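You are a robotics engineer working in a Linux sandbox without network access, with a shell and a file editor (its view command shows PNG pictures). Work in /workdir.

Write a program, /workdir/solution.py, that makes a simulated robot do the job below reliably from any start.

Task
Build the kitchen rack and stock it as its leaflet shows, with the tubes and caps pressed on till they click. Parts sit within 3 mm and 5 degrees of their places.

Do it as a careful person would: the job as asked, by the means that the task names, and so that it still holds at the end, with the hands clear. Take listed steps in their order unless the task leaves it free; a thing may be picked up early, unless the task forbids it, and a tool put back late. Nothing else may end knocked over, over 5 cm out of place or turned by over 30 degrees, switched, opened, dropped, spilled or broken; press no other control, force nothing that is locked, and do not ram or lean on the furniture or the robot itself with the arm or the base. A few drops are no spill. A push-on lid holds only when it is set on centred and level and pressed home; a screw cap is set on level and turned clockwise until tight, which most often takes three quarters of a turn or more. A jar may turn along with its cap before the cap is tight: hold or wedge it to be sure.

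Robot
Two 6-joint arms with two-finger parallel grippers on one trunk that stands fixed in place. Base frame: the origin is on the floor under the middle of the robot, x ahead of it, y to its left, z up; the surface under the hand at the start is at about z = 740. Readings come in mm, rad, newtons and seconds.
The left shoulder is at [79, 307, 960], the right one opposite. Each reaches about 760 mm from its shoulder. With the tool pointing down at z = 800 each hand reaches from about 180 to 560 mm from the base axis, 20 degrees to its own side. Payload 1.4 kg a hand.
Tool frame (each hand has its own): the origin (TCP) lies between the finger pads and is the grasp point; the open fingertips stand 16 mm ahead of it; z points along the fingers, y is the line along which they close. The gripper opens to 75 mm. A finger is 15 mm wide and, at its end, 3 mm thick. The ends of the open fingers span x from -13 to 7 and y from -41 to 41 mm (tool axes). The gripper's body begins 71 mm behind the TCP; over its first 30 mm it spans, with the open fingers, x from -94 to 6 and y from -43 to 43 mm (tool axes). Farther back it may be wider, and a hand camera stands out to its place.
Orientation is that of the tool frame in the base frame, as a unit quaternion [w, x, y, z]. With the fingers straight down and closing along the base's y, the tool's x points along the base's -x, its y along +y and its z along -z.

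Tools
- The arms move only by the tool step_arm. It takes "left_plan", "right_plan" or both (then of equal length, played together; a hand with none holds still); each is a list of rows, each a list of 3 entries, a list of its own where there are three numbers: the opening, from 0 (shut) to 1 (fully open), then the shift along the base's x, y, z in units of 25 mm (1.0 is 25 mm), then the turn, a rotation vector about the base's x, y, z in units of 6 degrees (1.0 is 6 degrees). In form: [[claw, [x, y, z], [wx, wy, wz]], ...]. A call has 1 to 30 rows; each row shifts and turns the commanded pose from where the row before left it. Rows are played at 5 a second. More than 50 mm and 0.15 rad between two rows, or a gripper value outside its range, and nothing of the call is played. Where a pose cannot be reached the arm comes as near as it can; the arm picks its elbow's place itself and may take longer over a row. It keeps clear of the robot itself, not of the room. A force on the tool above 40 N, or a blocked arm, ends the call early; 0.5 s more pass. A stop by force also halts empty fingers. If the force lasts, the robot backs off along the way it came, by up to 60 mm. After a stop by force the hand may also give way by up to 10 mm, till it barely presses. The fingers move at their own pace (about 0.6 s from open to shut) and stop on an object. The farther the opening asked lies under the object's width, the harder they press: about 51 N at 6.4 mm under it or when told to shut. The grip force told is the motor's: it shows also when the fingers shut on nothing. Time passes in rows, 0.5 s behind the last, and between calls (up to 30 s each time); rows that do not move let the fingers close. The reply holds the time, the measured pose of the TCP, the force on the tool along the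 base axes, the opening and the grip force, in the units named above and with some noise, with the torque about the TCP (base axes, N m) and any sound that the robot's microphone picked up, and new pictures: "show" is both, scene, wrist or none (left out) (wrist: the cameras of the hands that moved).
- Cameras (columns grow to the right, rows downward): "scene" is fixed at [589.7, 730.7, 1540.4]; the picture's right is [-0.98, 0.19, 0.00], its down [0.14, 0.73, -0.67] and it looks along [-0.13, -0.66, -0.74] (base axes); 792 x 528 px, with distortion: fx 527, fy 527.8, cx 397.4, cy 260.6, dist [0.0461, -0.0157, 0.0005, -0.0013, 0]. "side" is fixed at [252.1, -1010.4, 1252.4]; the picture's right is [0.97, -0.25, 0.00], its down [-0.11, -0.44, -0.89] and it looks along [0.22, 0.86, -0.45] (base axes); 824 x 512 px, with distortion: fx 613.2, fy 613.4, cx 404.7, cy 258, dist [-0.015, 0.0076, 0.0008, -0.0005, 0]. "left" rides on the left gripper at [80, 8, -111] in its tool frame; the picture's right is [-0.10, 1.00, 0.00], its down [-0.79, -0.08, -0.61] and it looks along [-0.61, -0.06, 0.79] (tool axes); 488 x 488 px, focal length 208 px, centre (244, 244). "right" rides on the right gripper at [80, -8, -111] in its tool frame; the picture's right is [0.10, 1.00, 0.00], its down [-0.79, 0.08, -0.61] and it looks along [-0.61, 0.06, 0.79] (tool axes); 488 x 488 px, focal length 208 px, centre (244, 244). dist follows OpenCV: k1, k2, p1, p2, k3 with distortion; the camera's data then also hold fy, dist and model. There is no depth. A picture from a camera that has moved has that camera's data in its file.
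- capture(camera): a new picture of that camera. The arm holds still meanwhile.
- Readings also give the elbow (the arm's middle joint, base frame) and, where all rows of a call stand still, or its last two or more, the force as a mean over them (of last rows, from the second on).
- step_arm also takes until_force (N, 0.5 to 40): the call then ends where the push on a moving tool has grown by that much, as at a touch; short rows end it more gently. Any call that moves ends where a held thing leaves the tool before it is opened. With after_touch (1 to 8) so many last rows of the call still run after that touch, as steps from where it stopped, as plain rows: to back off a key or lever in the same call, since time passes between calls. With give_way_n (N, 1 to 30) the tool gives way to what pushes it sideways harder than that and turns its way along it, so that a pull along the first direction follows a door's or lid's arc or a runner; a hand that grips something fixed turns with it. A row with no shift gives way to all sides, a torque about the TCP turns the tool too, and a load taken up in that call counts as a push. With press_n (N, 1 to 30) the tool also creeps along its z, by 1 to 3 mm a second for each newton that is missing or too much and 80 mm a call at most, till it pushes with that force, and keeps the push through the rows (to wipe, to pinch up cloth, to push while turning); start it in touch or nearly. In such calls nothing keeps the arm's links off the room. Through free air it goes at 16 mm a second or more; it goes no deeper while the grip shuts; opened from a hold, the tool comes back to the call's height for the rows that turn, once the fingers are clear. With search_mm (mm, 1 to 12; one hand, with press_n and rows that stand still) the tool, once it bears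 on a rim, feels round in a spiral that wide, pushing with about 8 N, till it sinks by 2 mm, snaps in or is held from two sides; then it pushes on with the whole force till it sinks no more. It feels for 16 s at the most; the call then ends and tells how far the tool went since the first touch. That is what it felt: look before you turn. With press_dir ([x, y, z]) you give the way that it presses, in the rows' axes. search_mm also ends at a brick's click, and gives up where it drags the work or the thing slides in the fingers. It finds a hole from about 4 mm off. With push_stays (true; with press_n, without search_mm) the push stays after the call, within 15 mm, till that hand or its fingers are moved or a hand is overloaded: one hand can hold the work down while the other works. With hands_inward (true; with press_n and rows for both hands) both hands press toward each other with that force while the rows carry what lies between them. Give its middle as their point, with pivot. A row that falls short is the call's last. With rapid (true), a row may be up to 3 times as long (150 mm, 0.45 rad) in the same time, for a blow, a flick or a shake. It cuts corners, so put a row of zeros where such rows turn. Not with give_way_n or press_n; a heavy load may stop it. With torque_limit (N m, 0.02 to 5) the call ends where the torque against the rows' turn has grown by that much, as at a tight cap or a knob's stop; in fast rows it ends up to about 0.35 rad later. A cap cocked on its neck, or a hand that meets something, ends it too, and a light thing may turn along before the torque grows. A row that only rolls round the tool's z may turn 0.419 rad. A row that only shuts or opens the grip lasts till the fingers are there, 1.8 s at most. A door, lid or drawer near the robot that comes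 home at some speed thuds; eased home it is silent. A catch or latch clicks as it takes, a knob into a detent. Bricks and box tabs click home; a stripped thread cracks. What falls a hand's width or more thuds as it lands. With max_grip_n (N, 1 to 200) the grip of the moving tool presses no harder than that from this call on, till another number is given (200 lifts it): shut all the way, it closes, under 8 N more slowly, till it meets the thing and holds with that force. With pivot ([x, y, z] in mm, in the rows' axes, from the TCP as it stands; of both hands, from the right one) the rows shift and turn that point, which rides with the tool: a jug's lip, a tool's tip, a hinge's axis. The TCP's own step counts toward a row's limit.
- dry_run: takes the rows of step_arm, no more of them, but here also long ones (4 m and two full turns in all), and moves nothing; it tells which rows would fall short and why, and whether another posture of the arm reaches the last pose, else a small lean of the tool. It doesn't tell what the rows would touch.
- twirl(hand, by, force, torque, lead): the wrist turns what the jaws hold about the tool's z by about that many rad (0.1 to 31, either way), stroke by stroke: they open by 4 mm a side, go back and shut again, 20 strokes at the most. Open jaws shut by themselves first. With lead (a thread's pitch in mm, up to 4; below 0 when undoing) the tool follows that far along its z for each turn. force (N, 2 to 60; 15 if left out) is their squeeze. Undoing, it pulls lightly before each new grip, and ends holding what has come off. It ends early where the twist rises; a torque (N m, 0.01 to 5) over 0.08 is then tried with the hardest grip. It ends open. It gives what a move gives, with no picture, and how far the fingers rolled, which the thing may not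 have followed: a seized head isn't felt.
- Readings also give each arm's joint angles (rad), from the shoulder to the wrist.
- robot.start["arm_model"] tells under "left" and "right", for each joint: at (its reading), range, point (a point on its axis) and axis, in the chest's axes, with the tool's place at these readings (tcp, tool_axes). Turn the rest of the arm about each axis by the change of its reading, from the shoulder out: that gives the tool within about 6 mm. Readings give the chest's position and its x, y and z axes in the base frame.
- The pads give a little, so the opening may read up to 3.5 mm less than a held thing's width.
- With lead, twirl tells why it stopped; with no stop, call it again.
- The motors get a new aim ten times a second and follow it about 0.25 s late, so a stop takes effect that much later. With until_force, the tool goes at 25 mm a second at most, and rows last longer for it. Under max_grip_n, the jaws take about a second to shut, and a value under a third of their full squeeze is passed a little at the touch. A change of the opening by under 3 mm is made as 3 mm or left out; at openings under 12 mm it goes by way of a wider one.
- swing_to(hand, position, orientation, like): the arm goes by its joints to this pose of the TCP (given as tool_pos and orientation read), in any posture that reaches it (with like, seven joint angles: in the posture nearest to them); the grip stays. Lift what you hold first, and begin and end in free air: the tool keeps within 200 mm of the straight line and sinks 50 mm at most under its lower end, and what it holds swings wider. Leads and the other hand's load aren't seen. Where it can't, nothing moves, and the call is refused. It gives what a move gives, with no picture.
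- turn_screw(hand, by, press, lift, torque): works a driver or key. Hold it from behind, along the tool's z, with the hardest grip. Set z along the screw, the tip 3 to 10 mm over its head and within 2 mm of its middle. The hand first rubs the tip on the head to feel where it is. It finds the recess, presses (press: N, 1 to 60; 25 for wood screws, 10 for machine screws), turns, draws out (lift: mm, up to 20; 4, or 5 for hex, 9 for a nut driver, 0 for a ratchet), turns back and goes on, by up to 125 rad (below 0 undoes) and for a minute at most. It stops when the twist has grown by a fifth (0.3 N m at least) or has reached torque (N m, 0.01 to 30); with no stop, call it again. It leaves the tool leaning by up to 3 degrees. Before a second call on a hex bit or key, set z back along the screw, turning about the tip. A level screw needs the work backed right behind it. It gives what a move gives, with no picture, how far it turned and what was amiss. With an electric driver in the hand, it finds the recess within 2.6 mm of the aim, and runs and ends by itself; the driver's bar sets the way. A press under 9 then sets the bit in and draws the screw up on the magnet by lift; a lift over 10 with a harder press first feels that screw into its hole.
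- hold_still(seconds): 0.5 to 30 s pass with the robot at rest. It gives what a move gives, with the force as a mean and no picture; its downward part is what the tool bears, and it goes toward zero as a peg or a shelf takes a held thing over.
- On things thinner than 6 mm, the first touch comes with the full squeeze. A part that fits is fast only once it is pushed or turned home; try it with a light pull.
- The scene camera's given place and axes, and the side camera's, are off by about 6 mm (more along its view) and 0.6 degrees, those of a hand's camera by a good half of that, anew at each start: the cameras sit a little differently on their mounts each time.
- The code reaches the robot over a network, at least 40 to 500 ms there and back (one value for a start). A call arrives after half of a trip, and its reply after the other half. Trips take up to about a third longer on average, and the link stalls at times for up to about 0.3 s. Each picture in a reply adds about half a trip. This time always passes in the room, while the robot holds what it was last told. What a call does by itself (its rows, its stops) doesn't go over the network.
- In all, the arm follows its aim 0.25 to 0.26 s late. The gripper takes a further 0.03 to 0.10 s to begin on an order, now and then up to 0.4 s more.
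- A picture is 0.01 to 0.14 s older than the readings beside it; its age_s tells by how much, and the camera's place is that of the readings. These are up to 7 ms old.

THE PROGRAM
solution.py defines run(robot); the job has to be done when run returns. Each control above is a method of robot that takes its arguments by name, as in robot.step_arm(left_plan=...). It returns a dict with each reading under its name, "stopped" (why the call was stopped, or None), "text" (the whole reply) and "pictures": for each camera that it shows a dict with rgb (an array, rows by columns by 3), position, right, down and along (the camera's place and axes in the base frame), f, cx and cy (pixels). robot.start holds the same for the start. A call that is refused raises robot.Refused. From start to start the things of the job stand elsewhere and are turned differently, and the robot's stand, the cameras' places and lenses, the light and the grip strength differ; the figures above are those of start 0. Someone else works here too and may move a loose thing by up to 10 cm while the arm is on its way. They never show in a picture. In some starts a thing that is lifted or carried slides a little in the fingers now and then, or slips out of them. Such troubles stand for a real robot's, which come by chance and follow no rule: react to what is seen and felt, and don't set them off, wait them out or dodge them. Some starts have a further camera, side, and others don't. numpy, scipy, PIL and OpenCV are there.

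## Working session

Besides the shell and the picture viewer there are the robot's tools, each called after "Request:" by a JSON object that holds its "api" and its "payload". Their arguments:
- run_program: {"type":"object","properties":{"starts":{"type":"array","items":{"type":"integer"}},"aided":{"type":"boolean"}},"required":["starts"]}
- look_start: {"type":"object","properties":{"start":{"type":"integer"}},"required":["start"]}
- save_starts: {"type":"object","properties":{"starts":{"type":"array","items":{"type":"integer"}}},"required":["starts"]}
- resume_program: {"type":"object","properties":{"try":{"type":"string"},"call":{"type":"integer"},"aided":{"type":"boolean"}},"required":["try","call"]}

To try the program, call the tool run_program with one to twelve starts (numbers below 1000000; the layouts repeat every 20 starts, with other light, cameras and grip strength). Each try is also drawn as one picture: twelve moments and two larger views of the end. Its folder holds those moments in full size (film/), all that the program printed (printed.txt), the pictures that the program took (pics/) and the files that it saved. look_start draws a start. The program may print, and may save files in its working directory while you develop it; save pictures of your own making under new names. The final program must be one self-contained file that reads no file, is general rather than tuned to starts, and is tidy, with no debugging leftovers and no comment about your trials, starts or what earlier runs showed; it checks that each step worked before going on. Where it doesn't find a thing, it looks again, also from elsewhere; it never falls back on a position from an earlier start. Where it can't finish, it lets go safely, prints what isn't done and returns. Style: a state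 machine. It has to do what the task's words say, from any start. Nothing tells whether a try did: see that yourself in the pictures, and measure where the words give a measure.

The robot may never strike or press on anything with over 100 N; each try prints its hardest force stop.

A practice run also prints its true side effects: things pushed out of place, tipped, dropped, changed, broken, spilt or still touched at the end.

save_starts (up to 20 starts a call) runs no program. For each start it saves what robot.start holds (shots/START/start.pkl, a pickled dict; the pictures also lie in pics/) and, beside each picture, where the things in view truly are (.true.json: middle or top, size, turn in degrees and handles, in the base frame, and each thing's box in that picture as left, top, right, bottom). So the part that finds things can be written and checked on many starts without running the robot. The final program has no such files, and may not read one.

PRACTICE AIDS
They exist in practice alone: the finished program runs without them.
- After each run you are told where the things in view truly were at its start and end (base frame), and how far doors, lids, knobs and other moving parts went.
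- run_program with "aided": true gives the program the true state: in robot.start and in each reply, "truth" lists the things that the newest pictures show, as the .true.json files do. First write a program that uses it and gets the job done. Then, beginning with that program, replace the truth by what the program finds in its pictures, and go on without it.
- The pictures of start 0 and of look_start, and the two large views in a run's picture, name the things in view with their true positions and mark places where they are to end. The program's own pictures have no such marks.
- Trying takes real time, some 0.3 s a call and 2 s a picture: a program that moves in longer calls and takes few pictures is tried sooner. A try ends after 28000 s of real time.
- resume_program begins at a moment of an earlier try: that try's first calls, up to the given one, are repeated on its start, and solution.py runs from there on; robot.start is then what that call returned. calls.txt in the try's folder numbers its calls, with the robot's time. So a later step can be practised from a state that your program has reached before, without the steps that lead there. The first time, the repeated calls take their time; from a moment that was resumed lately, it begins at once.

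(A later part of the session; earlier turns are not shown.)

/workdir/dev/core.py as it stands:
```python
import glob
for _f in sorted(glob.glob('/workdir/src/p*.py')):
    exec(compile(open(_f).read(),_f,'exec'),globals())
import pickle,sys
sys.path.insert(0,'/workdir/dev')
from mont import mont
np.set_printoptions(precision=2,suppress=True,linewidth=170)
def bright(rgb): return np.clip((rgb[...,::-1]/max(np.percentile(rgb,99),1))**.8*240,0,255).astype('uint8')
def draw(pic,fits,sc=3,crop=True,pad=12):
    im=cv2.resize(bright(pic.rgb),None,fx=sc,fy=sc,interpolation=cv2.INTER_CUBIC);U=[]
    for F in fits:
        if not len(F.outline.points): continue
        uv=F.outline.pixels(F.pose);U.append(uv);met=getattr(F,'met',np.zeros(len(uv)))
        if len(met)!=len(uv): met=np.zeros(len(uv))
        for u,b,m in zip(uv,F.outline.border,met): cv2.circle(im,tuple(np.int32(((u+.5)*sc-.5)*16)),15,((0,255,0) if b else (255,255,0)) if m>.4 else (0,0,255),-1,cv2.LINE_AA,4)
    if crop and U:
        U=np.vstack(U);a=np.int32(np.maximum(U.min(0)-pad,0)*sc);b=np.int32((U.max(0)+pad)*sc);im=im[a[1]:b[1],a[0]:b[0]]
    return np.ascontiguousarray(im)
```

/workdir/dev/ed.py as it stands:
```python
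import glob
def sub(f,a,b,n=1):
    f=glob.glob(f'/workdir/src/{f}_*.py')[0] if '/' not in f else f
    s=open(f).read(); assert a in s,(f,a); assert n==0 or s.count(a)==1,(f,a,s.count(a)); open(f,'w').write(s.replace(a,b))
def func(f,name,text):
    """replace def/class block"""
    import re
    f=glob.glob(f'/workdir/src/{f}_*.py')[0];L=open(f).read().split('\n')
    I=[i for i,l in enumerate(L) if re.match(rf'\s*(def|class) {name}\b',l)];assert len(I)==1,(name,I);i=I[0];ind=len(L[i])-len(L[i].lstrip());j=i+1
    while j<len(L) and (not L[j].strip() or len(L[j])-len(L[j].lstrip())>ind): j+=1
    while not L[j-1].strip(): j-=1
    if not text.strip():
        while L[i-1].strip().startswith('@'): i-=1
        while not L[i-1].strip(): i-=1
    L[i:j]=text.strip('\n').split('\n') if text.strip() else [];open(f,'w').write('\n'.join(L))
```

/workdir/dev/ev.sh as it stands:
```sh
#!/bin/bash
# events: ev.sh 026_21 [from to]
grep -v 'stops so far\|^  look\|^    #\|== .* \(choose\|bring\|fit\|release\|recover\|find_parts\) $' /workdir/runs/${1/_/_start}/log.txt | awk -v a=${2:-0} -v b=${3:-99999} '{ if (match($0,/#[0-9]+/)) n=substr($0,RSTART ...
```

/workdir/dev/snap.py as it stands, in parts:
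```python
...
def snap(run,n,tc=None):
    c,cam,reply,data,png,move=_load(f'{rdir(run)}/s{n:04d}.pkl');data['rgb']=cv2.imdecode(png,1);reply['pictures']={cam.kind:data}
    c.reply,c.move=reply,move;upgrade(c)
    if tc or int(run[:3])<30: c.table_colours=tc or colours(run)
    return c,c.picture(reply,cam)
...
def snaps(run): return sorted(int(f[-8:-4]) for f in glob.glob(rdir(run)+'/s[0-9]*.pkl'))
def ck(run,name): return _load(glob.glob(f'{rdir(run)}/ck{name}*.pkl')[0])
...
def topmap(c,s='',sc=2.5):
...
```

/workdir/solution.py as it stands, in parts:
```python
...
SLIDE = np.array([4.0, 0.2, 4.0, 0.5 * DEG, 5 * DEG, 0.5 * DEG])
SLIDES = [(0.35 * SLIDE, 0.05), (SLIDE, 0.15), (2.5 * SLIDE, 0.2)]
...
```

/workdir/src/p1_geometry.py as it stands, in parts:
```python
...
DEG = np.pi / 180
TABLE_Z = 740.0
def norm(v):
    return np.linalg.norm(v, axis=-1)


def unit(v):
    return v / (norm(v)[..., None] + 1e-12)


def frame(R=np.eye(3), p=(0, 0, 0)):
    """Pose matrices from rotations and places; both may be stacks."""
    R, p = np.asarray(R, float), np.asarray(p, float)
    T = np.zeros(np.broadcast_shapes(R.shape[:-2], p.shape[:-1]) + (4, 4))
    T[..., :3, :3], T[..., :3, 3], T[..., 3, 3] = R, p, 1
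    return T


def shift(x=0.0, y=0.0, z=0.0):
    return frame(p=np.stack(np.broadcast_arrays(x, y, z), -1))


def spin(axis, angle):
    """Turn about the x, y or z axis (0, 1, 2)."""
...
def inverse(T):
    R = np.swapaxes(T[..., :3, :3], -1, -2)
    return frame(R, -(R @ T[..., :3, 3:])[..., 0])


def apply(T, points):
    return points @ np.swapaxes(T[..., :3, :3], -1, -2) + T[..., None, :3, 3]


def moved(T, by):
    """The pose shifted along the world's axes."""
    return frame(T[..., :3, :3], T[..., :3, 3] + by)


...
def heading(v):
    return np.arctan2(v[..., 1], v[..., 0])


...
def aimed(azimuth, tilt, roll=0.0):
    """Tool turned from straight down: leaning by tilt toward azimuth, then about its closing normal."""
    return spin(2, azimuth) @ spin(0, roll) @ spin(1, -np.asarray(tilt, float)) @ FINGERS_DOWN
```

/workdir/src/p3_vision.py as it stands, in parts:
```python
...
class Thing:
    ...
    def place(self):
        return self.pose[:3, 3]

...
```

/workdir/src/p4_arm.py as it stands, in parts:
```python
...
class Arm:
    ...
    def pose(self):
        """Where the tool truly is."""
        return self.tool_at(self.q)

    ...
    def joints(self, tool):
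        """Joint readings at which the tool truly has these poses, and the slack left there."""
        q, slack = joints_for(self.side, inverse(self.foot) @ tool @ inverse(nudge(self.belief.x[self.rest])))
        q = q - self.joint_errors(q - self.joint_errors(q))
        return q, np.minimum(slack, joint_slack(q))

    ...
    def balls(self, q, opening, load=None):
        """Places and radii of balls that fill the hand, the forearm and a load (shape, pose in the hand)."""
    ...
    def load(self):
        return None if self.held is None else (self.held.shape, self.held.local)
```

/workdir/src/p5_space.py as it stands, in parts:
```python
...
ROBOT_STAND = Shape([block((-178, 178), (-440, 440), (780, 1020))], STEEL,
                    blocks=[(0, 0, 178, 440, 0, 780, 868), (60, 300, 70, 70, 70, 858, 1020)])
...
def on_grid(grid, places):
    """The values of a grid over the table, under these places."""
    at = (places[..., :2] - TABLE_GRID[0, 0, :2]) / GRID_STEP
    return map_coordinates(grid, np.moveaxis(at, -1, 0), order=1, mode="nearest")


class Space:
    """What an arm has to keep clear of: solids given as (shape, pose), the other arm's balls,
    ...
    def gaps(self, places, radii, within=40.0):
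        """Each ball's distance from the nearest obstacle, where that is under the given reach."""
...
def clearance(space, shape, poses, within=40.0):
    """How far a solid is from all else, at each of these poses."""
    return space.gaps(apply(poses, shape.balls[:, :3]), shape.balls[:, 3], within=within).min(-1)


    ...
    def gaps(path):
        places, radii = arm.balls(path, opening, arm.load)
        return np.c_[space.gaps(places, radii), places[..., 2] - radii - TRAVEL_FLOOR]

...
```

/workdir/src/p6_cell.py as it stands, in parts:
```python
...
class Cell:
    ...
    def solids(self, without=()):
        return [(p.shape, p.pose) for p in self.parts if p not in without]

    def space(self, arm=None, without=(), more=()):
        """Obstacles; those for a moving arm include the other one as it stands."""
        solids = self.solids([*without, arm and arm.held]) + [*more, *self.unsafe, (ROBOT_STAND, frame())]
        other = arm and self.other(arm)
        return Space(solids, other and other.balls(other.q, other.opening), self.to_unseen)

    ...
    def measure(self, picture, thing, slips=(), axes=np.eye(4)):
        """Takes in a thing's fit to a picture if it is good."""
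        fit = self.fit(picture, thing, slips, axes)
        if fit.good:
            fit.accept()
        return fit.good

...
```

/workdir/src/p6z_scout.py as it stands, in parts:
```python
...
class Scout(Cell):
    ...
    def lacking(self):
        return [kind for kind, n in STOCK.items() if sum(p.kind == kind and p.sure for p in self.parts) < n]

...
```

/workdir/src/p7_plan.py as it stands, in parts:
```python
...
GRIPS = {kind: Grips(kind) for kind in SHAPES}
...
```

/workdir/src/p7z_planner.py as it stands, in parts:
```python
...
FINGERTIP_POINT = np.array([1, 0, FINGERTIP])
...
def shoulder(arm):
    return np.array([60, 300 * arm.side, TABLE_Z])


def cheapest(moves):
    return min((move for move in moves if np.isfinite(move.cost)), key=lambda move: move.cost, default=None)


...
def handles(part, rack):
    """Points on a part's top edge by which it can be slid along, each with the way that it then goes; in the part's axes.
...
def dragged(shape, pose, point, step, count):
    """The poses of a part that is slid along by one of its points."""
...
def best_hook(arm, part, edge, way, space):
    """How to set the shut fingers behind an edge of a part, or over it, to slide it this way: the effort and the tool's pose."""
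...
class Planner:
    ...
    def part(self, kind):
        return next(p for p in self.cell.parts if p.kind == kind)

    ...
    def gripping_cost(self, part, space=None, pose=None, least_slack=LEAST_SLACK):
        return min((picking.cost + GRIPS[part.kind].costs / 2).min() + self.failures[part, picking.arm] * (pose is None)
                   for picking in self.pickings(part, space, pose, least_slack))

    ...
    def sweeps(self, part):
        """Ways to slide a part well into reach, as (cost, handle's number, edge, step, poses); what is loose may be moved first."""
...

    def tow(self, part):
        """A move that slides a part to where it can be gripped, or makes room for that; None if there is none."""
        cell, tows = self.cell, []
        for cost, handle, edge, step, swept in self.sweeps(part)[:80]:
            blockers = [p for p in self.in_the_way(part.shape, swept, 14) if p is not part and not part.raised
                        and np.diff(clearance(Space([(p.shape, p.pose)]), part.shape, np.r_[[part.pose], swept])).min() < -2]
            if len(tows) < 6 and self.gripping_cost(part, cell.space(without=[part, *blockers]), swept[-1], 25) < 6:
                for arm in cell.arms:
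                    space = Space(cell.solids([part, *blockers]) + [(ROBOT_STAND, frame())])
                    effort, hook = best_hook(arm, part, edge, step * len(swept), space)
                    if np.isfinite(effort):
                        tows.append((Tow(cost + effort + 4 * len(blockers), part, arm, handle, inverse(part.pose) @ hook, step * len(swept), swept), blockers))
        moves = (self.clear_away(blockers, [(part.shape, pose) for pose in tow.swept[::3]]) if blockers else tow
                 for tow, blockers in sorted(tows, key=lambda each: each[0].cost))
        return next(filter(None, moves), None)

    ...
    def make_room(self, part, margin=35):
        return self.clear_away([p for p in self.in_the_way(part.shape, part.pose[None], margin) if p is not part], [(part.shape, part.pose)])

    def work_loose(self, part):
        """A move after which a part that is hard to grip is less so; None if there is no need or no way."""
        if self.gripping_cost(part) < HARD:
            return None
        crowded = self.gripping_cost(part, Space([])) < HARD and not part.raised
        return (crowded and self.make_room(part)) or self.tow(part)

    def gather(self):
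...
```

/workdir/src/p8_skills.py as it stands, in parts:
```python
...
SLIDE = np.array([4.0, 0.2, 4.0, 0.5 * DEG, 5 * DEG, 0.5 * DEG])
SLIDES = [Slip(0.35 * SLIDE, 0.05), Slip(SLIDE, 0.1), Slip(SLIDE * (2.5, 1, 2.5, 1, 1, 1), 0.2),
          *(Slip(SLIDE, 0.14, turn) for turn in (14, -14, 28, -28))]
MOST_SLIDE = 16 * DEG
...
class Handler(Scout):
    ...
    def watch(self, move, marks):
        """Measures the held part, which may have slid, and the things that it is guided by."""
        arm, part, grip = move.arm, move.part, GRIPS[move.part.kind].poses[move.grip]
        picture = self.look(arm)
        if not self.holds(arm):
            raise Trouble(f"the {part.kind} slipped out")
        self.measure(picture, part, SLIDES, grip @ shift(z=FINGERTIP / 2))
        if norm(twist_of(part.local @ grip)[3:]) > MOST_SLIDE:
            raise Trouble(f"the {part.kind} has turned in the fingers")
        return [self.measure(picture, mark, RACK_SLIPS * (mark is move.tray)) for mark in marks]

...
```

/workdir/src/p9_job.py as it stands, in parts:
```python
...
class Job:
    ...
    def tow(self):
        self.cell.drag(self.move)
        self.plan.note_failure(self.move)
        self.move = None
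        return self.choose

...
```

View /tmp/v.png

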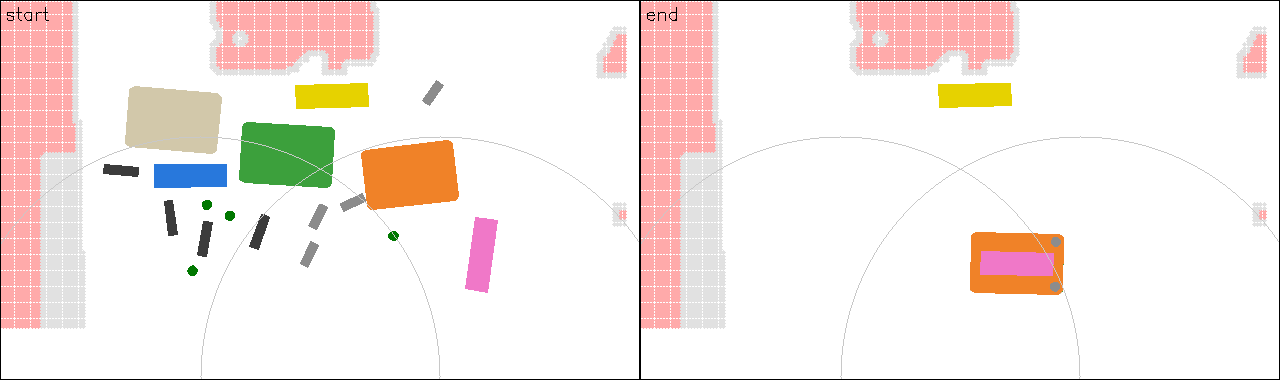

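```bash
cd /workdir/dev; python3 - <<'E'
from ed import *
sub('p8','''SLIDES = [Slip(0.35 * SLIDE, 0.05), Slip(SLIDE, 0.1), Slip(SLIDE * (2.5, 1, 2.5, 1, 1, 1), 0.2),
          *(Slip(SLIDE, 0.14, turn) for turn in (14, -14, 28, -28))]''','''SLIDES = [Slip(0.35 * SLIDE, 0.05), Slip(SLIDE, 0.1), *(Slip(SLIDE, 0.14, turn) for turn in (14, -14, 28, -28))]
LONG_SLIDES = [Slip(SLIDE * (2.5, 1, 2.5, 1, 1, 1), 0.2)]''')
sub('p8','self.measure(picture, part, SLIDES, grip','self.measure(picture, part, SLIDES + LONG_SLIDES * (not part.shape.small), grip')
E
cat > t63.py <<'E'
from snap import *
job,_,_=ck('032_63','0887_choose');c=job.cell;P=job.plan;part=P.part('yellow box')
print(part.pose.round(2),part.shape.high)
sw=P.sweeps(part);print(len(sw))
for cost,handle,edge,step,swept in sw[:80:4]:
    g=P.gripping_cost(part,c.space(without=[part]),swept[-1],25)
    hs=[best_hook(arm,part,edge,step*len(swept),Space(c.solids([part])+[(ROBOT_STAND,frame())]))[0] for arm in c.arms]
    print(round(cost,1),handle,edge,(step*len(swept)).round(),round(g,1),np.round(hs,1))
for arm in c.arms:
  for e,w in handles(part,c.rack):
    at=apply(part.pose,e[None])[0]
    az,tilt,roll=(a.ravel() for a in np.meshgrid(np.linspace(-90,90,19)*DEG,np.arange(0,91,5)*DEG,np.arange(0,360,45)*DEG))
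    T=frame(p=at)@aimed(heading(at-shoulder(arm))+az,tilt)@spin(2,roll)@shift(*-FINGERTIP_POINT)
    s=arm.joints(T)[1];i=s.argmax()
    if arm.side<0: print(arm.name,at.round(),(part.pose[:3,:3]@w).round(1),'best slack',s[i].round(),np.degrees([az[i],tilt[i],roll[i]]).round())
E
python3 t63.py; grep -h 'yellow box' ../runs/0*_start{3,23,43}/log.txt | grep '== .*\(tow\|take\)' | cut -c1-150 | tail -8
```

```text
[[ -0.02  -1.    -0.   762.02]
 [  1.    -0.02  -0.   -37.66]
 [  0.    -0.     1.   739.97]
 [  0.     0.     0.     1.  ]] [90. 28. 40.]
99
5.0 2 [-52. -28.  40.] [-110.   -2.    0.] inf [inf inf]
6.2 3 [-26. -28.  40.] [-146.   36.    0.] 2.9 [inf inf]
6.3 2 [-52. -28.  40.] [-150.   -3.    0.] 0.9 [inf inf]
6.9 2 [-52. -28.  40.] [-144.  -41.    0.] 0.6 [inf inf]
7.0 7 [ 78. -28.  40.] [-150.   -3.    0.] 2.7 [inf inf]
7.3 3 [-26. -28.  40.] [-200.   -3.    0.] 0.2 [inf inf]
7.5 7 [ 78. -28.  40.] [-146.   36.    0.] 1.6 [inf inf]
7.9 5 [ 26. -28.  40.] [-194.   48.    0.] 0.2 [inf inf]
8.0 2 [-52. -28.  40.] [-200.   -3.    0.] 0.2 [inf inf]
8.5 6 [ 52. -28.  40.] [-194.   48.    0.] 0.2 [inf inf]
8.6 6 [ 52. -28.  40.] [-131.   73.    0.] 1.1 [inf inf]
8.9 4 [  0. -28.  40.] [-175.   97.    0.] 0.2 [inf inf]
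9.2 7 [ 78. -28.  40.] [-194.   48.    0.] 0.5 [inf inf]
9.2 4 [  0. -28.  40.] [-252.   63.    0.] 0.1 [inf inf]
9.6 3 [-26. -28.  40.] [-175.   97.    0.] 3.0 [inf inf]
9.9 3 [-26. -28.  40.] [-250.  -72.    0.] 1.2 [inf inf]
10.0 6 [ 52. -28.  40.] [-260.   -4.    0.] 0.2 [inf inf]
10.2 6 [ 52. -28.  40.] [-171. -103.    0.] inf [inf inf]
10.5 6 [ 52. -28.  40.] [-250.  -72.    0.] inf [inf inf]
10.9 1 [-78. -28.  40.] [-171. -103.    0.] 0.2 [inf inf]
right [ 764. -128.  780.] [-0.  1.  0.] best slack 49.0 [ 10.  75. 270.]
right [ 791. -115.  780.] [-1. -0. -0.] best slack 20.0 [ 10.  75. 270.]
right [791. -89. 780.] [-1. -0. -0.] best slack 13.0 [ 10.  75. 270.]
right [790. -63. 780.] [-1. -0. -0.] best slack 6.0 [ 10.  75. 270.]
right [790. -37. 780.] [-1. -0. -0.] best slack -1.0 [ 10.  75. 270.]
right [790. -11. 780.] [-1. -0. -0.] best slack -10.0 [ 10.  75. 270.]
right [789.  15. 780.] [-1. -0. -0.] best slack -19.0 [ 10.  75. 270.]
right [789.  41. 780.] [-1. -0. -0.] best slack -29.0 [-10.  85.  45.]
right [760.  52. 780.] [ 0. -1. -0.] best slack -9.0 [ 10.  75. 270.]
right [ 735. -116.  780.] [1. 0. 0.] best slack 72.0 [ 10.  75. 270.]
right [735. -90. 780.] [1. 0. 0.] best slack 66.0 [ 10.  75. 270.]
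right [734. -64. 780.] [1. 0. 0.] best slack 58.0 [ 10.  75. 270.]
right [734. -38. 780.] [1. 0. 0.] best slack 50.0 [ 10.  75. 270.]
right [734. -12. 780.] [1. 0. 0.] best slack 41.0 [ 10.  75. 270.]
right [733.  14. 780.] [1. 0. 0.] best slack 31.0 [ 10.  75. 270.]
right [733.  40. 780.] [1. 0. 0.] best slack 20.0 [ 10.  75. 270.]
```

```bash
cd /workdir/dev; ls ../shots | tr '\n' ' '; cat sim1.py; sed -n 1,99p ../src/p4_arm.py | head -0; grep -n 'def joint_slack' -A12 ../src/p*.py | cut -d- -f3- | cut -c1-160; grep -n 'def joints_for' -A28 ../src/p*.py | cut -d- -f3- | cut -c1-160
```

```text
0 1 10 11 12 13 14 15 16 17 18 19 2 3 4 5 6 7 8 9 from sim0 import *
def sim(s,seed):
    c=world(s);P=Planner(c);t=time.time();out=[f'{s}/{seed}:'];rng=np.random.default_rng(seed);n=0;when=rng.integers(0,14) if seed else -1;bad=0
    while P.next_step() and n<45:
        m=P.next_move();n+=1
        if m is None:
            out.append('NONE:'+P.next_step()[0]);bad+=1
            if bad>2: break
            continue
        if n==1: out.append(f'site {P.site[:2,3]} {heading(P.site[:3,0])/DEG:.0f}')
        if isinstance(m,Tow):
            H=m.part.pose@m.hook;out.append(f'TOW{m.part.kind[:2]}{m.arm.name[0].upper()}(t{np.degrees(np.arccos(-H[2,2])):.0f} sl{m.arm.joints(H)[1]:.0f} l{norm(m.way):.0f})');m.part.local=m.swept[-1];continue
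        if n-1==when:
            for _ in range(200):
                a=rng.uniform(0,6.3);p=m.part;T=moved(p.pose,rng.uniform(60,100)*np.array([np.cos(a),np.sin(a),0]))
                if clearance(c.space(without=[p]),p.shape,T)>8 and on_grid(c.to_edge,T[None,:3,3])[0]>p.shape.radius and apply(T,p.shape.corners)[:,0].min()>210: p.local=T;out.append(f'*{p.kind[:2]}{T[:2,3].round()}');break
            continue
        if m.tray is None: m.part.local=m.rest;out.append(f'>{m.part.kind[:2]}{m.arm.name[0].upper()}{m.cost:.0f}')
        else: m.part.local=shift(*m.place);m.part.parent=m.tray;h=(m.goal@m.turn@GRIPS[m.part.kind].poses[m.grip]@m.arm.camera.local)[2,3]-m.goal[2,3]-m.part.shape.low[2];out.append(f'{m.arm.name[0].upper()}{m.cost+m.goal[0,3]/100:.0f}'+(f'(h{h:.0f})' if h<25 and clicks(m.part.kind) else ''))
    cv2.imwrite(f'/tmp/sim{s:02d}.png',plot(c,s=s))
    print(*out,'OK' if not P.next_step() else 'FAILED',f'{time.time()-t:.0f}s',flush=True)
seed=int(sys.argv[1])
for s in map(int,sys.argv[2:]): sim(s,seed and seed+s)
../src/p1_geometry.py:125:def joint_slack(q):
    """About how far (mm) the hand can go before a joint is at its end."""
    return 200 * np.minimum(q - JOINT_LOW, JOINT_HIGH - q).min(-1)


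def joints_for(side, tool):
    """Joint angles for tool poses, and the slack (mm) left to full stretch or to a joint's end."""
    wrist = tool @ inverse(WRIST_TO_TOOL)
    w = wrist[..., :3, 3] - (60, 300 * side, 960)
    swing = heading(w)
    M = spin(2, -swing) @ wrist
    pitch = np.arctan2(M[..., 0, 2], M[..., 2, 2])
    lean = np.arcsin(np.clip(-M[..., 1, 2], -1, 1))
../src/p1_geometry.py:130:def joints_for(side, tool):
    """Joint angles for tool poses, and the slack (mm) left to full stretch or to a joint's end."""
    wrist = tool @ inverse(WRIST_TO_TOOL)
    w = wrist[..., :3, 3] - (60, 300 * side, 960)
    swing = heading(w)
    M = spin(2, -swing) @ wrist
    pitch = np.arctan2(M[..., 0, 2], M[..., 2, 2])
    lean = np.arcsin(np.clip(-M[..., 1, 2], -1, 1))
    roll = np.arctan2(M[..., 1, 0], M[..., 1, 1])
    r = np.hypot(w[..., 0], w[..., 1]) - 20 + WRIST_DROP * np.sin(pitch)
    z = w[..., 2] + WRIST_DROP * np.cos(pitch)
    a, b, span = UPPER_ARM, np.hypot(*FOREARM), np.hypot(r, z)
    d = np.clip(span, 30, a + b - 1e-6)
    rise = np.arctan2(z, r)
    upper = np.pi / 2 - rise - np.arccos((a * a + d * d - b * b) / (2 * a * d))
    fore = np.arctan2(FOREARM[1], FOREARM[0]) - rise + np.arccos((b * b + d * d - a * a) / (2 * b * d))
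    q = np.stack([-side * swing, upper, fore - upper + np.pi / 2, pitch - fore + np.pi / 2,
                  side * lean + np.pi / 2, side * roll], -1)
    return q, np.minimum(a + b - span, joint_slack(q))


def bearing_down(side, q, point, force):
    """The joint angles to command, so that the soft joints bear down with a force at a point of the tool."""
    signs, links = (-side, 1, 1, 1, side, side), link_frames(side, q)
    at = links[-1][..., :3, :3] @ point + links[-1][..., :3, 3]
    lift = [s * np.cross(T[..., :3, k], at - T[..., :3, 3])[..., 2] for T, k, s in zip(links, (2, 1, 1, 1, 0, 2), signs)]
    return q - np.stack(lift, -1) * force / JOINT_STIFFNESS
```

```bash
cd /workdir/dev; cat sim0.py; python3 - <<'E'
import json,glob
for f in glob.glob('/workdir/shots/3/**/*scene*.true.json',recursive=True):
    d=json.load(open(f));d=d['things'] if isinstance(d,dict) and 'things' in d else d
    for t in d: print(t['name'],t.get('centre'),t.get('yaw'))
E
python3 - <<'E'
from snap import *
for r in ['032_63']:
    c,p=snap(r,snaps(r)[1])
    for t in c.reply['truth']: print(t['name'],t['centre'],t['yaw'])
E
```

```text
from lab import *
def world(s):
    class R: start=pickle.load(open(f'/workdir/shots/{s}/start.pkl','rb'))
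    c=Scout(R);T=truth(s)
    def add(k,P): p=Part(c.belief,k,P,np.ones(6),3);p.sightings=3;c.parts.append(p)
    for t in T:
        if kind_of(t): add(kind_of(t),pose_of(t))
    b=part(c,'base')[0].place;rng=np.random.default_rng(s)
    for k in ('short tube','cap'):
        while 1:
            P=shift(rng.uniform(270,560),b[1]+rng.uniform(-420,0 if k!='cap' else 200))@spin(2,rng.uniform(0,3.14))@ways_to_lie(k)[0]
            if clearance(c.space(),SHAPES[k],P)>20: add(k,P);break
    G=TABLE_GRID;c.bare=1.*((G[...,1]<b[1]+560)&(G[...,1]>-650)&(G[...,0]<b[0]+420)&~((G[...,0]>max(b[0]+200,part(c,'yellow box')[0].place[0]+45))&(abs(G[...,1]-b[1])<215)));c.map_table()
    for a in c.arms: a.q=a.joints(a.berth)[0]
    return c
def plot(c,site=None,s=''):
    im=np.full((215,350,3),255,'uint8');px=lambda p:np.int32(np.c_[175-p[:,1]/4,(950-p[:,0])/4])
    for t in c.parts:
        H=cv2.convexHull(px(apply(t.pose,t.shape.corners)));cv2.fillConvexPoly(im,H,{'base':(60,160,60),'beige shelf':(170,200,210),'orange shelf':(40,130,240),'cap':(0,120,0),'blue box':(220,120,40),'pink box':(200,120,240),'yellow box':(0,210,230)}.get(t.kind,(90,90,90)))
    cv2.putText(im,str(s),(5,20),0,.6,(0,0,0));cv2.rectangle(im,(0,0),(349,214),(0,0,0));return im
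if __name__=='__main__':
  for s in map(int,sys.argv[1:]):
    c=world(s);P=Planner(c);t=time.time();P.choose_site();out=[f'{s}: site {P.site[:2,3]} {heading(P.site[:3,0])/DEG:.0f}']
    def do(m,tag):
        if m is None or not np.isfinite(m.cost): out.append(tag+' FAIL');return False
        if m.tray is None: m.part.local=m.goal
        else: m.part.local=shift(*m.place);m.part.parent=m.tray
        out.append(f'{tag}{m.arm.name[0].upper()}{m.cost:.0f}');return True
    nm=lambda p:p.kind[:2]
    for p in P.in_the_way(SHAPES['base'],P.site[None],18): do(P.put_aside(p),'>'+nm(p))
    do(P.set_base(),'base')
    for p in sorted(P.awkward(),key=lambda p:p.shape.radius):
        m=P.put_aside(p)
        if m is None and 'box' in p.kind:
            w=P.tow(p)
            if w is None: out.append('TOW FAIL');continue
            for o in P.in_the_way(p.shape,w.swept,14):
                if o is not p: do(P.put_aside(o,[(p.shape,x) for x in w.swept[::3]]),'>>'+nm(o))
            H=p.pose@w.hook;out.append(f'tow{w.arm.name[0].upper()} t{np.degrees(np.arccos(-H[2,2])):.0f} sl{w.arm.joints(H)[1]:.0f} o{w.hook[0,3]:.0f} l{norm(w.way):.0f}');p.local=w.swept[-1]
            if p not in P.awkward(): continue
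            m=P.put_aside(p)
        do(m,f'+{nm(p)}({P.checked[p][1]:.0f})')
    cv2.imwrite(f'/tmp/sim{s:02d}.png',plot(c,s=s));out.append('|')
    while P.next_step():
        if not do(P.mount(),''): out.append(P.next_step()[0]);break
    print(*out,f'{time.time()-t:.0f}s',flush=True)
rack base [614.0, 82.0, 757.0] 87.0
rack shelf [702.0, 365.0, 762.0] -95.0
rack shelf [563.0, -223.0, 762.0] -84.0
food bag box [563.0, 321.0, 765.0] -90.0
glove box [365.0, -400.0, 758.0] -8.0
baking paper box [760.0, -30.0, 760.0] -89.0
long tube [423.0, 149.0, 751.0] -110.0
short tube [366.0, 28.0, 751.0] 64.0
corner cap [327.0, 316.0, 750.0] -122.0
long tube [458.0, 371.0, 751.0] 97.0
short tube [461.0, 5.0, 751.0] -119.0
corner cap [463.0, 223.0, 750.0] 162.0
long tube [576.0, 493.0, 751.0] 175.0
short tube [497.0, -81.0, 751.0] 25.0
corner cap [491.0, 281.0, 750.0] 120.0
long tube [406.0, 286.0, 751.0] -100.0
rack base [614.0, 82.0, 757.0] 87.0
rack shelf [702.0, 365.0, 762.0] -95.0
rack shelf [563.0, -223.0, 762.0] -84.0
food bag box [563.0, 321.0, 765.0] -90.0
glove box [365.0, -400.0, 758.0] -8.0
baking paper box [760.0, -31.0, 760.0] -89.0
long tube [423.0, 149.0, 751.0] -110.0
short tube [366.0, 28.0, 751.0] 64.0
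corner cap [327.0, 316.0, 750.0] -122.0
long tube [458.0, 371.0, 751.0] 97.0
short tube [461.0, 5.0, 751.0] -119.0
corner cap [464.0, 223.0, 750.0] 162.0
long tube [576.0, 493.0, 751.0] 174.0
short tube [497.0, -82.0, 751.0] 25.0
corner cap [491.0, 280.0, 750.0] 120.0
long tube [406.0, 285.0, 751.0] -100.0
```

```bash
cd /workdir/dev; export OMP_NUM_THREADS=1; python3 sim1.py 0 3 | cut -c1-300; cat > t63.py <<'E'
from snap import *
job,_,_=ck('032_63','0887_choose');c=job.cell;P=job.plan;part=P.part('yellow box');arm=c.arms[1]
space=Space(c.solids([part])+[(ROBOT_STAND,frame())])
for edge in ([-78,-28,40],[-52,-28,40]):
  edge=np.array(edge,float);way=np.array([-150,-40,0.]);at=apply(part.pose,edge[None])[0]
  azimuth,tilt,roll,depth=(a.ravel() for a in np.meshgrid(np.array([-45,-20,0,10,20,45])*DEG,np.array([55,60,65,70,75,80])*DEG,np.arange(0,360,90)*DEG,(6,)))
  turns=aimed(heading(at-shoulder(arm))+azimuth,tilt)@spin(2,roll)
  hooked=turns[:,:3,2]@-unit(way)>0.55
  tips=np.where(hooked[:,None],turns[:,:3,2]*9/np.sin(tilt)[:,None]-Z,-8*unit(way)-depth[:,None]*Z)
  hooks=frame(p=at+tips)@turns@shift(*-FINGERTIP_POINT)
  q,slack=arm.joints(moved(hooks,np.vstack([np.linspace(0*way,way,4),15*Z,30*Z])[:,None]))
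  places,radii=arm.balls(q[0],0);tip=radii<6
  g=np.minimum(space.gaps(places,radii,within=25),places[...,2]-radii-TABLE_Z)+6*tip
  own=Space([(part.shape,part.pose)]).gaps(places,radii,within=5)+9*tip*hooked[:,None]
  for i in np.argsort(-slack[0])[:14:2]: print(np.degrees([azimuth[i],tilt[i],roll[i]]).round(),slack[:,i].round(),g[i].min().round(),own[i].min().round(1))
E
python3 t63.py;  grep -h 'tow ' ../runs/0[23]*_start*/log.txt | grep '^==' | grep -c box; grep -h 'tow ' ../runs/03*_start*/log.txt | grep '^==' | grep box | cut -c1-130 | head -20
```

```text
3/0: site [340. -40.] 80 >shL5 >shR5 >baL1 >orR11 TOWyeL(t65 sl20 l260) L1 L1 L1 L8 L2 L4 R2 R1 L2 R3(h19) R2 R2 L3 R3 L3 L3 R3 OK 14s
[ 10.  75. 270.] [10. 60. 91. 74. 13. 16.] -24.0 -9.8
[-20.  75.  90.] [10. 60. 71. 70. 13. 16.] -23.0 -9.8
[-20.  80.  90.] [ 9. 59. 77. 50. 13. 17.] -35.0 -13.7
[ 20.  70. 270.] [ 8. 59. 71. 71. 11. 13.] -29.0 -5.9
[-20.  70.  90.] [ 8. 59. 64. 64. 11. 13.] -16.0 -5.9
[10. 80.  0.] [  4.  55. 105.  74.   7.   9.] -41.0 -1.5
[ 0. 75. 90.] [ 4. 54. 96. 80.  7. 10.] -39.0 -7.6
[ 10.  75. 270.] [ 4. 54. 91. 79.  7. 10.] -28.0 -9.8
[-20.  75.  90.] [ 4. 54. 70. 70.  7. 10.] -28.0 -9.8
[-20.  80.  90.] [ 3. 53. 77. 55.  7. 11.] -39.0 -13.7
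[ 20.  70. 270.] [ 2. 52. 72. 72.  4.  7.] -27.0 -6.3
[-20.  70.  90.] [ 2. 52. 64. 63.  4.  6.] -23.0 -5.9
[10. 80.  0.] [-2. 49. 99. 78.  0.  2.] -40.0 -1.1
[ 0. 75. 90.] [-3. 48. 96. 84.  1.  3.] -43.0 -9.2
69
== #109 t253.8 tow yellow box right [692.3 -58.2 739.9] way [-80.    2.2   0. ] z [0.73, 0.24, -0.64]
== #137 t310.6 tow yellow box left [611.6 -53.3 739.9] way [-30.    1.2   0. ] z [0.65, -0.4, -0.64]
== #77 t188.7 tow yellow box left [694.  173.  739.9] way [-79.8  -5.    0. ] z [0.64, -0.1, -0.77]
== #87 t211.1 tow yellow box left [616.3 172.2 739.9] way [-50.   -1.8   0. ] z [0.63, -0.14, -0.77]
== #158 t355.7 tow yellow box left [707.5  64.5 739.8] way [-109.8    6.7    0. ] z [0.78, -0.24, -0.57]
== #95 t218.5 tow yellow box right [ 683.5 -149.4  740. ] way [-110.     2.8    0. ] z [0.75, 0.17, -0.64]
== #99 t251.8 tow yellow box left [686.4  57.4 739.9] way [-109.8    6.9    0. ] z [0.72, -0.27, -0.64]
== #84 t188.8 tow yellow box left [710.2 183.4 740. ] way [-110.     2.4    0. ] z [0.76, -0.1, -0.64]
== #93 t201.1 tow yellow box left [673.5 135.2 740. ] way [-80.   -0.4   0. ] z [0.61, -0.19, -0.77]
== #111 t258.2 tow yellow box left [697.9   8.6 739.8] way [-77.9  18.1   0. ] z [0.72, -0.26, -0.64]
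== #121 t280.2 tow yellow box left [619.3  29.  739.8] way [-30.   -1.5   0. ] z [0.59, -0.25, -0.77]
== #102 t221.9 tow yellow box right [ 704.1 -108.7  740. ] way [-109.9   -5.3    0. ] z [0.74, 0.18, -0.64]
== #111 t242.6 tow yellow box left [ 592.7 -111.1  740. ] way [-30.   -0.9   0. ] z [0.62, -0.45, -0.64]
== #116 t256.5 tow yellow box left [695.2 131.3 739.9] way [-49.3  -8.3   0. ] z [0.63, -0.11, -0.77]
== #126 t276.9 tow yellow box left [648.  125.3 739.9] way [-29.9   2.4   0. ] z [0.62, -0.17, -0.77]
== #124 t260.9 tow yellow box left [706.9 131.2 739.9] way [-109.6    9.3    0. ] z [0.75, -0.16, -0.64]
== #135 t286.4 tow yellow box left [606.7 139.5 739.9] way [-48.9 -10.5   0. ] z [0.62, -0.17, -0.77]
== #64 t145.0 tow yellow box left [703.  110.7 739.9] way [-79.9  -2.8   0. ] z [0.74, -0.18, -0.64]
== #74 t166.4 tow yellow box left [631.5 111.5 739.9] way [-49.9  -3.4   0. ] z [0.61, -0.19, -0.77]
== #80 t186.1 tow yellow box left [693.2 -24.9 739.8] way [-80.   -1.7   0. ] z [0.72, -0.27, -0.64]
```

```bash
cd /workdir/dev; export OMP_NUM_THREADS=1; cat > t63.py <<'E'
from snap import *
job,_,_=ck('032_63',sys.argv[1]);c=job.cell;P=job.plan;part=P.part('yellow box');print(part.place)
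sw=P.sweeps(part)
for i,(cost,handle,edge,step,swept) in enumerate(sw):
  if handle in(0,8):
    g=P.gripping_cost(part,c.space(without=[part]),swept[-1],25)
    hs=[best_hook(arm,part,edge,step*len(swept),Space(c.solids([part])+[(ROBOT_STAND,frame())]))[0] for arm in c.arms]
    print(i,round(cost,1),handle,edge,(step*len(swept)).round(),round(g,1),np.round(hs,1))
tools=inverse(part.pose)@GRIPS[part.kind].tools(part.pose,frame()).reshape(-1,4,4)
for dy in (0,-50,-100,-150,-200,-260,-320,100,200,260): print(dy,[round(a.joints(moved(part.pose,(0,dy,0))@tools)[1].max()) for a in c.arms],end=' | ')
E
python3 t63.py 0887_choose; echo; python3 t63.py 0197_choose
```

```text
[762.02 -37.66 739.97]
79 10.9 0 [-90.   0.  40.] [-134.  223.    0.] inf [inf inf]
82 10.9 8 [90.  0. 40.] [-126. -227.    0.] 1.6 [inf inf]
0 [-150, -161] | -50 [-157, -161] | -100 [-169, -165] | -150 [-184, -168] | -200 [-203, -169] | -260 [-230, -168] | -320 [-260, -166] | 100 [-148, -166] | 200 [-156, -188] | 260 [-161, -209] | 
[762.03 -39.3  739.98]
83 10.9 8 [90.  0. 40.] [-126. -227.    0.] 1.5 [4.3 inf]
0 [-151, -159] | -50 [-158, -159] | -100 [-170, -164] | -150 [-185, -166] | -200 [-204, -167] | -260 [-231, -167] | -320 [-262, -164] | 100 [-148, -164] | 200 [-156, -186] | 260 [-161, -207] | 
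```

```bash
cd /workdir/dev; python3 - <<'E'
from ed import *
func('p7z','sweeps','''
    def sweeps(self, part, part_way):
        """Ways to slide a part well into reach, or part of that way, as (cost, handle's number, edge, step, poses)."""
        cell, shape, found = self.cell, part.shape, []
        fixed = Space(cell.solids([part] + self.stock * (not part.raised)))
        least, counts = min(clearance(fixed, shape, part.pose) - 2, 12), np.array([3, 5, 8, 11, 15, 20, 26])
        tools = inverse(part.pose) @ GRIPS[part.kind].tools(part.pose, frame()).reshape(-1, 4, 4)
        for handle, (edge, way) in enumerate(handles(part, cell.rack)):
            way = unit(part.pose[:3, :3] @ way * (1, 1, 0))
            if all(np.isinf(best_hook(arm, part, edge, 10 * way, fixed)[0]) for arm in cell.arms):
                continue
            for aside in (0,) if shape.small else (-30, -15, 0, 15, 30):
                step = 10 * spin(2, aside * DEG)[:3, :3] @ way
                poses = dragged(shape, part.pose, edge, step, counts[-1])
                ends, free = poses[counts - 1], np.logical_and.accumulate(clearance(fixed, shape, poses) > least)[counts - 1]
                nearer = remoteness(cell.arms, part.place) - remoteness(cell.arms, ends[:, :3, 3])
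                useful = nearer > 20 if part_way else np.max([arm.joints(ends[:, None] @ tools)[1] for arm in cell.arms], (0, 2)) > 35
                askew = abs(np.cross(part.pose[:3, :3] @ edge, way)[2]) / 40 * (not shape.small) + (aside / 20) ** 2
                for i in np.flatnonzero(free & useful & (on_grid(cell.to_edge, ends[:, :3, 3]) > 30))[:4]:
                    cost = counts[i] / 3 + askew - part_way * nearer[i] / 10 + self.failures[part, handle]
                    found.append((cost, handle, edge, step, poses[:counts[i]]))
        return sorted(found, key=lambda sweep: sweep[0])
''')
sub('p7z','''    def tow(self, part):
        """A move that slides a part to where it can be gripped, or makes room for that; None if there is none."""''','''    def tow(self, part, part_way=False):
        """A move that slides a part to where it can be gripped, or toward there, or makes room for that; None if there is none."""''')
sub('p7z','self.sweeps(part)[:80]:','self.sweeps(part, part_way)[:80]:')
sub('p7z','if len(tows) < 6 and self.gripping_cost(part, cell.space(without=[part, *blockers]), swept[-1], 25) < 6:','if len(tows) < 6 and (part_way or self.gripping_cost(part, cell.space(without=[part, *blockers]), swept[-1], 25) < 6):')
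sub('p7z','''def cheapest(moves):''','''def remoteness(arms, places):
    return np.min([norm((places - shoulder(arm))[..., :2]) for arm in arms], 0)


def cheapest(moves):''')
sub('p7z','''        return (crowded and self.make_room(part)) or self.tow(part)
''','''        move = (crowded and self.make_room(part)) or self.tow(part)
        return move or (self.tow(part, part_way=True) if np.isinf(self.gripping_cost(part, Space([]))) else None)
''')
E
export OMP_NUM_THREADS=1; cat > t63.py <<'E'
from snap import *
import time
for name in ('0887_choose','0197_choose','0072_choose'):
  job,_,_=ck('032_63',name);c=job.cell;P=job.plan;part=P.part('yellow box')
  for k in range(5):
    t=time.time();m=P.work_loose(part)
    if isinstance(m,Tow):
        H=m.part.pose@m.hook;print(name,'tow',m.arm.name,m.handle,m.way.round(),'tilt',np.degrees(np.arccos(-H[2,2])).round(),'slack',m.arm.joints(H)[1].round(),round(time.time()-t));part.local=m.swept[-1]
    elif m: print(name,'aside',m.part.kind,round(time.time()-t));m.part.local=m.rest
    else: print(name,'none',P.gripping_cost(part),part.place,round(time.time()-t));break
E
python3 t63.py
```

```text
0887_choose tow left 8 [-12. -49.   0.] tilt 65.0 slack 20.0 1
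0887_choose tow right 0 [-70. 188.   0.] tilt 50.0 slack 11.0 1
0887_choose tow left 4 [-110.   10.    0.] tilt 60.0 slack 21.0 1
0887_choose none 3.32463191057205 [618.55 109.68 739.97] 0
0197_choose tow left 8 [-126. -227.    0.] tilt 65.0 slack 18.0 0
0197_choose none 1.5327763138177204 [ 715.87 -218.51  739.98] 0
0072_choose aside orange shelf 1
0072_choose tow left 8 [-12. -49.   0.] tilt 65.0 slack 20.0 1
0072_choose tow right 0 [-71. 187.   0.] tilt 55.0 slack 25.0 1
0072_choose tow left 4 [-110.    9.    0.] tilt 60.0 slack 22.0 1
0072_choose none 3.2344916240009702 [614.06 114.08 740.  ] 0
```

```bash
cd /workdir/dev; ./ev.sh 032_70 150 400 30 | cut -c1-130;  grep -n '#21[0-6] \|#29[5-9] \|#30[0-9] \|#34[3-9] \|#35[0-5] ' ../runs/032_start70/log.txt | sed -E 's/ +/ /g' | cut -c1-260 | head -30
```

```text
#151 pink box right cost 5 from [258 -80 739] to [368 -472 740] table grip 3 open 75/75 sl 49 82
#171 tow yellow box left [688 127 739] way [-48 -12 0] z [0, -0, -0]
#181 long tube left cost -4 from [399 191 750] to [440 29 803] base grip 14 open 40/40 sl 144 66
#216 yellow box left cost 24 from [647 114 739] to [368 272 740] table grip 22 open 75/75 sl 9 41
take: the yellow box is out of reach
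#301 yellow box left cost 29 from [646 117 739] to [368 272 740] table grip 22 open 75/75 sl 8 41
 ?? #303 stopped in row 9 (left hand): the force on the tool passed its limit at 40 N (the readings are from after the stop); the 
 !! #303 stopped in row 9 (left hand): the force on the tool passed its limit at 40 N (the readings are from after the stop); the 
take: the left arm was stopped on its way
 ?? #305 stopped in row 2 (left hand): the force on the tool passed its limit at 40 N (the readings are from after the stop); the 
 !! #305 stopped in row 2 (left hand): the force on the tool passed its limit at 40 N (the readings are from after the stop); the 
#348 yellow box left cost 25 from [647 117 739] to [368 272 740] table grip 21 open 75/75 sl 8 47
take: the yellow box is out of reach
 ?? #352 stopped in row 4 (left hand): the force on the tool passed its limit at 40 N (the readings are from after the stop); the 
 !! #352 stopped in row 4 (left hand): the force on the tool passed its limit at 40 N (the readings are from after the stop); the 
#356 tow yellow box left [661 116 739] way [-29 -5 0] z [0, -0, -0]
#366 long tube left cost -3 from [473 336 750] to [478 -156 803] base grip 0 open 40/40 sl 25 37
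144: #210 t500.9 miss [-0.4 0.4 2.1] [ 0.1 0.1 -0.2] lead [ 0.1 -1. -4. ] F[-3.6 0.1 1.8] w21.0 g58.4
145: !! #212 t502.4 snap
146: #212 t502.4 miss [-1.4 1.7 -4.2] [ 0.8 0.1 -0.2] lead [ 0.6 13.6 -35. ] F[-0.6 -0.8 13.2] w21.0 g59.0
147: #213 t503.9 miss [-1.1 0.4 -0.8] [0.1 0.3 0. ] lead [ 0.6 -0.7 -2.9] F[1.1 0. 1.2] w21.0 g58.8
148:== #213 t503.9 release 
149: #214 t505.3 miss [-0.9 0.5 -1. ] [0.1 0.3 0. ] lead [ 0.4 -0.8 -2.7] F[2. 0. 0.4] w40.0 g0.1
150: look #216 l base q0.90 n151 s1.4 [ 1.8 -0.6 0.6][-0. 0.1 0.5] T[ 2 -9 -2]y-2t0/0 | long tub q0.92 n53 s1.8 [ 1.2 -0.5 -0.1][-0.1 -0.5 0.1] T[ 3 -10 0]t180/180
151:== #216 t507.8 choose 
152:== #216 t507.8 take yellow box left cost 24.0 from [647.2 114.6 739.9] to [368. 272. 740.] table grip 22 at [-20. 0. 26.] open 75.0/75.0 z [0.15, -0.77, -0.62] -> z [0.6, -0.51, -0.62] x [-0.47, 0.4, -0.79] slack 9 41
186: look #296 r short tu NO q0.36 n36 s1.6 f0.62 v0.83
187: look #298 r 
188: look #301 l long tub NO q0.59 n31 s1.5
189:== #301 t810.2 choose 
190:== #301 t810.2 take yellow box left cost 29.3 from [646.6 117.7 739.8] to [368. 272. 740.] table grip 22 at [-20. 0. 26.] open 75.0/75.0 z [0.15, -0.77, -0.62] -> z [0.6, -0.51, -0.62] x [-0.47, 0.4, -0.79] slack 8 41
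191: ?? #303 stopped in row 9 (left hand): the force on the tool passed its limit at 40 N (the readings are from after the stop); the commanded pose is now the measured one
192: !! #303 t821.8 stopped in row 9 (left hand): the force on the tool passed its limit at 40 N (the readings are from after the stop); the commanded pose is now the measured one 
194:== #303 t821.8 recover 
195: ?? #305 stopped in row 2 (left hand): the force on the tool passed its limit at 40 N (the readings are from after the stop); the commanded pose is now the measured one
196: !! #305 t823.7 stopped in row 2 (left hand): the force on the tool passed its limit at 40 N (the readings are from after the stop); the commanded pose is now the measured one 
197: look #309 r base NO q0.89 n103 s0.6 [ 0.3 0.6 -0.2][ 0.1 -0.1 0.1] T[ 2 -8 -2]y-2t0/0 | base NO q0.83 n114 s2.5 [ -5.3 -28.9 -0.2][ 0. -0.1 0.1] T[32 -8 -2]y-2t0/0 | base NO q0.86 n107 s2.6 [29.7 -5.1 -0.1][ 0.1 -0.3 0. ] T[ 2 22 -2]y-2t0/0 | base NO q0.8
198:== #309 t835.8 find_parts 
213: look #343 r short tu NO q0.37 n10 s2.9 | short tu NO q0.73 n9 s0.7 f0.14 v0.04
214: look #346 l 
215: look #348 l 
216:== #348 t976.7 choose 
217:== #348 t976.7 take yellow box left cost 25.3 from [647.7 117. 739.8] to [368. 272. 740.] table grip 21 at [ 0. 0. 26.] open 75.0/75.0 z [0.15, -0.77, -0.62] -> z [0.6, -0.51, -0.62] x [-0.47, 0.4, -0.79] slack 8 47
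219: look #350 l yellow b NO q0.78 n65 s4.4 [ -5. -12.6 -0.5][0.2 0.1 0. ] T[ 1 -17 0]y-2t0/0 | yellow b q0.78 n65 s1.6 f0.48 v0.85 [ -5. -12.6 -0.5][0.3 0.1 0. ] T[-12 -15 0]y-2t0/0
220:== #350 t984.3 recover 
221: ?? #352 stopped in row 4 (left hand): the force on the tool passed its limit at 40 N (the readings are from after the stop); the commanded pose is now the measured one
222: !! #352 t987.2 stopped in row 4 (left hand): the force on the tool passed its limit at 40 N (the readings are from after the stop); the commanded pose is now the measured one 
```

```bash
cd /workdir/dev; sed -n '153,188p' ../runs/032_start70/log.txt | sed -E 's/ +/ /g; s/\[[^]]*\]\[[^]]*\]//g' | cut -c1-200; ./ev.sh 032_70 0 150 30 | cut -c1-130; python3 - <<'E'
from snap import *
a=ck('032_70','0216_take')[0].cell;b=ck('032_70','0301_choose')[0].cell
print(a.lacking(),b.lacking(),[(p.kind,p.place.round(),p.sightings,round(p.evidence,1)) for p in a.parts if 'short' in p.kind])
cv2.imwrite('/tmp/v.png',np.hstack([topmap(a,'216'),topmap(b,'301')]))
E
```

```text
take: the yellow box is out of reach
 look #220 l yellow b q0.78 n74 s4.2  T[-10 -15 0]y-2t0/0 | yellow b NO q0.77 n74 s1.5 f0.48 v0.98  T[ 2 -14 0]y-2t0/0 | short tu NO q0.36 n12 s4.7  T[ 5 -14 0]t90/90 | short tu NO q0.47 n19 s1.3 f0.2
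== #220 t518.8 recover 
== #222 t521.5 find_parts 
 look #224 l yellow b NO q0.90 n46 s8.7
 look #226 l 
 look #228 l 
 look #232 r short tu NO q0.60 n35 s1.3
 look #234 r yellow b NO q0.77 n24 s3.9 f0.29 v0.28 | short tu NO q0.59 n16 s1.8
 look #237 l 
 look #240 r short tu NO q0.57 n44 s0.1 f0.70 v1.00
 look #243 l 
 look #245 l 
 look #247 l 
 look #249 l 
 look #252 r 
 look #254 r 
 look #257 l short tu NO q0.89 n8 s1.6 f0.47 v0.52
 look #260 r short tu NO q0.61 n8 s1.1 f0.08 v0.03
 look #263 l 
 look #265 l 
 look #268 l long tub NO q0.77 n55 s0.6 f0.76 v1.00
 look #270 l 
 look #273 r 
 look #276 r yellow b NO q0.56 n32 s1.7 | yellow b NO q0.72 n21 s3.7 f0.10 v0.18 | short tu NO q0.59 n25 s1.1
 look #278 r short tu NO q0.59 n52 s0.6 f0.70 v1.00
 look #280 r short tu NO q0.62 n50 s1.0 f0.67 v1.00
 look #283 l 
 look #285 l short tu NO q0.64 n61 s1.2 f0.72 v1.00
 look #287 l 
 look #289 l orange s NO q0.63 n13 s0.3 f0.41 v0.03 | long tub NO q0.80 n8 s0.7 f0.25 v0.15
 look #292 r 
 look #294 r 
 look #296 r short tu NO q0.36 n36 s1.6 f0.62 v0.83
 look #298 r 
 look #301 l long tub NO q0.59 n31 s1.5
#0 look_around 
#92 short tube left cost 7 from [443 -27 751] to [344 512 750] table grip 12 open 40/40 sl 59 182
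#111 base left cost 0 from [528 142 742] to [400 -80 743] table grip 45 open 20/20 sl 160 37
#131 short tube left cost 11 from [599 -52 751] to [512 176 750] table grip 15 open 40/40 sl 50 186
['long tube'] ['long tube'] [('short tube', array([343., 513., 751.]), 3, np.float64(-3.0)), ('short tube', array([512., 176., 751.]), 3, np.float64(-3.0)), ('short tube', array([ 485., -290.,  751.]), np.int64(3), np.float64(-2.9)), ('short tube', array([ 415., -328.,  751.]), np.int64(3), np.float64(-3.0))]
```

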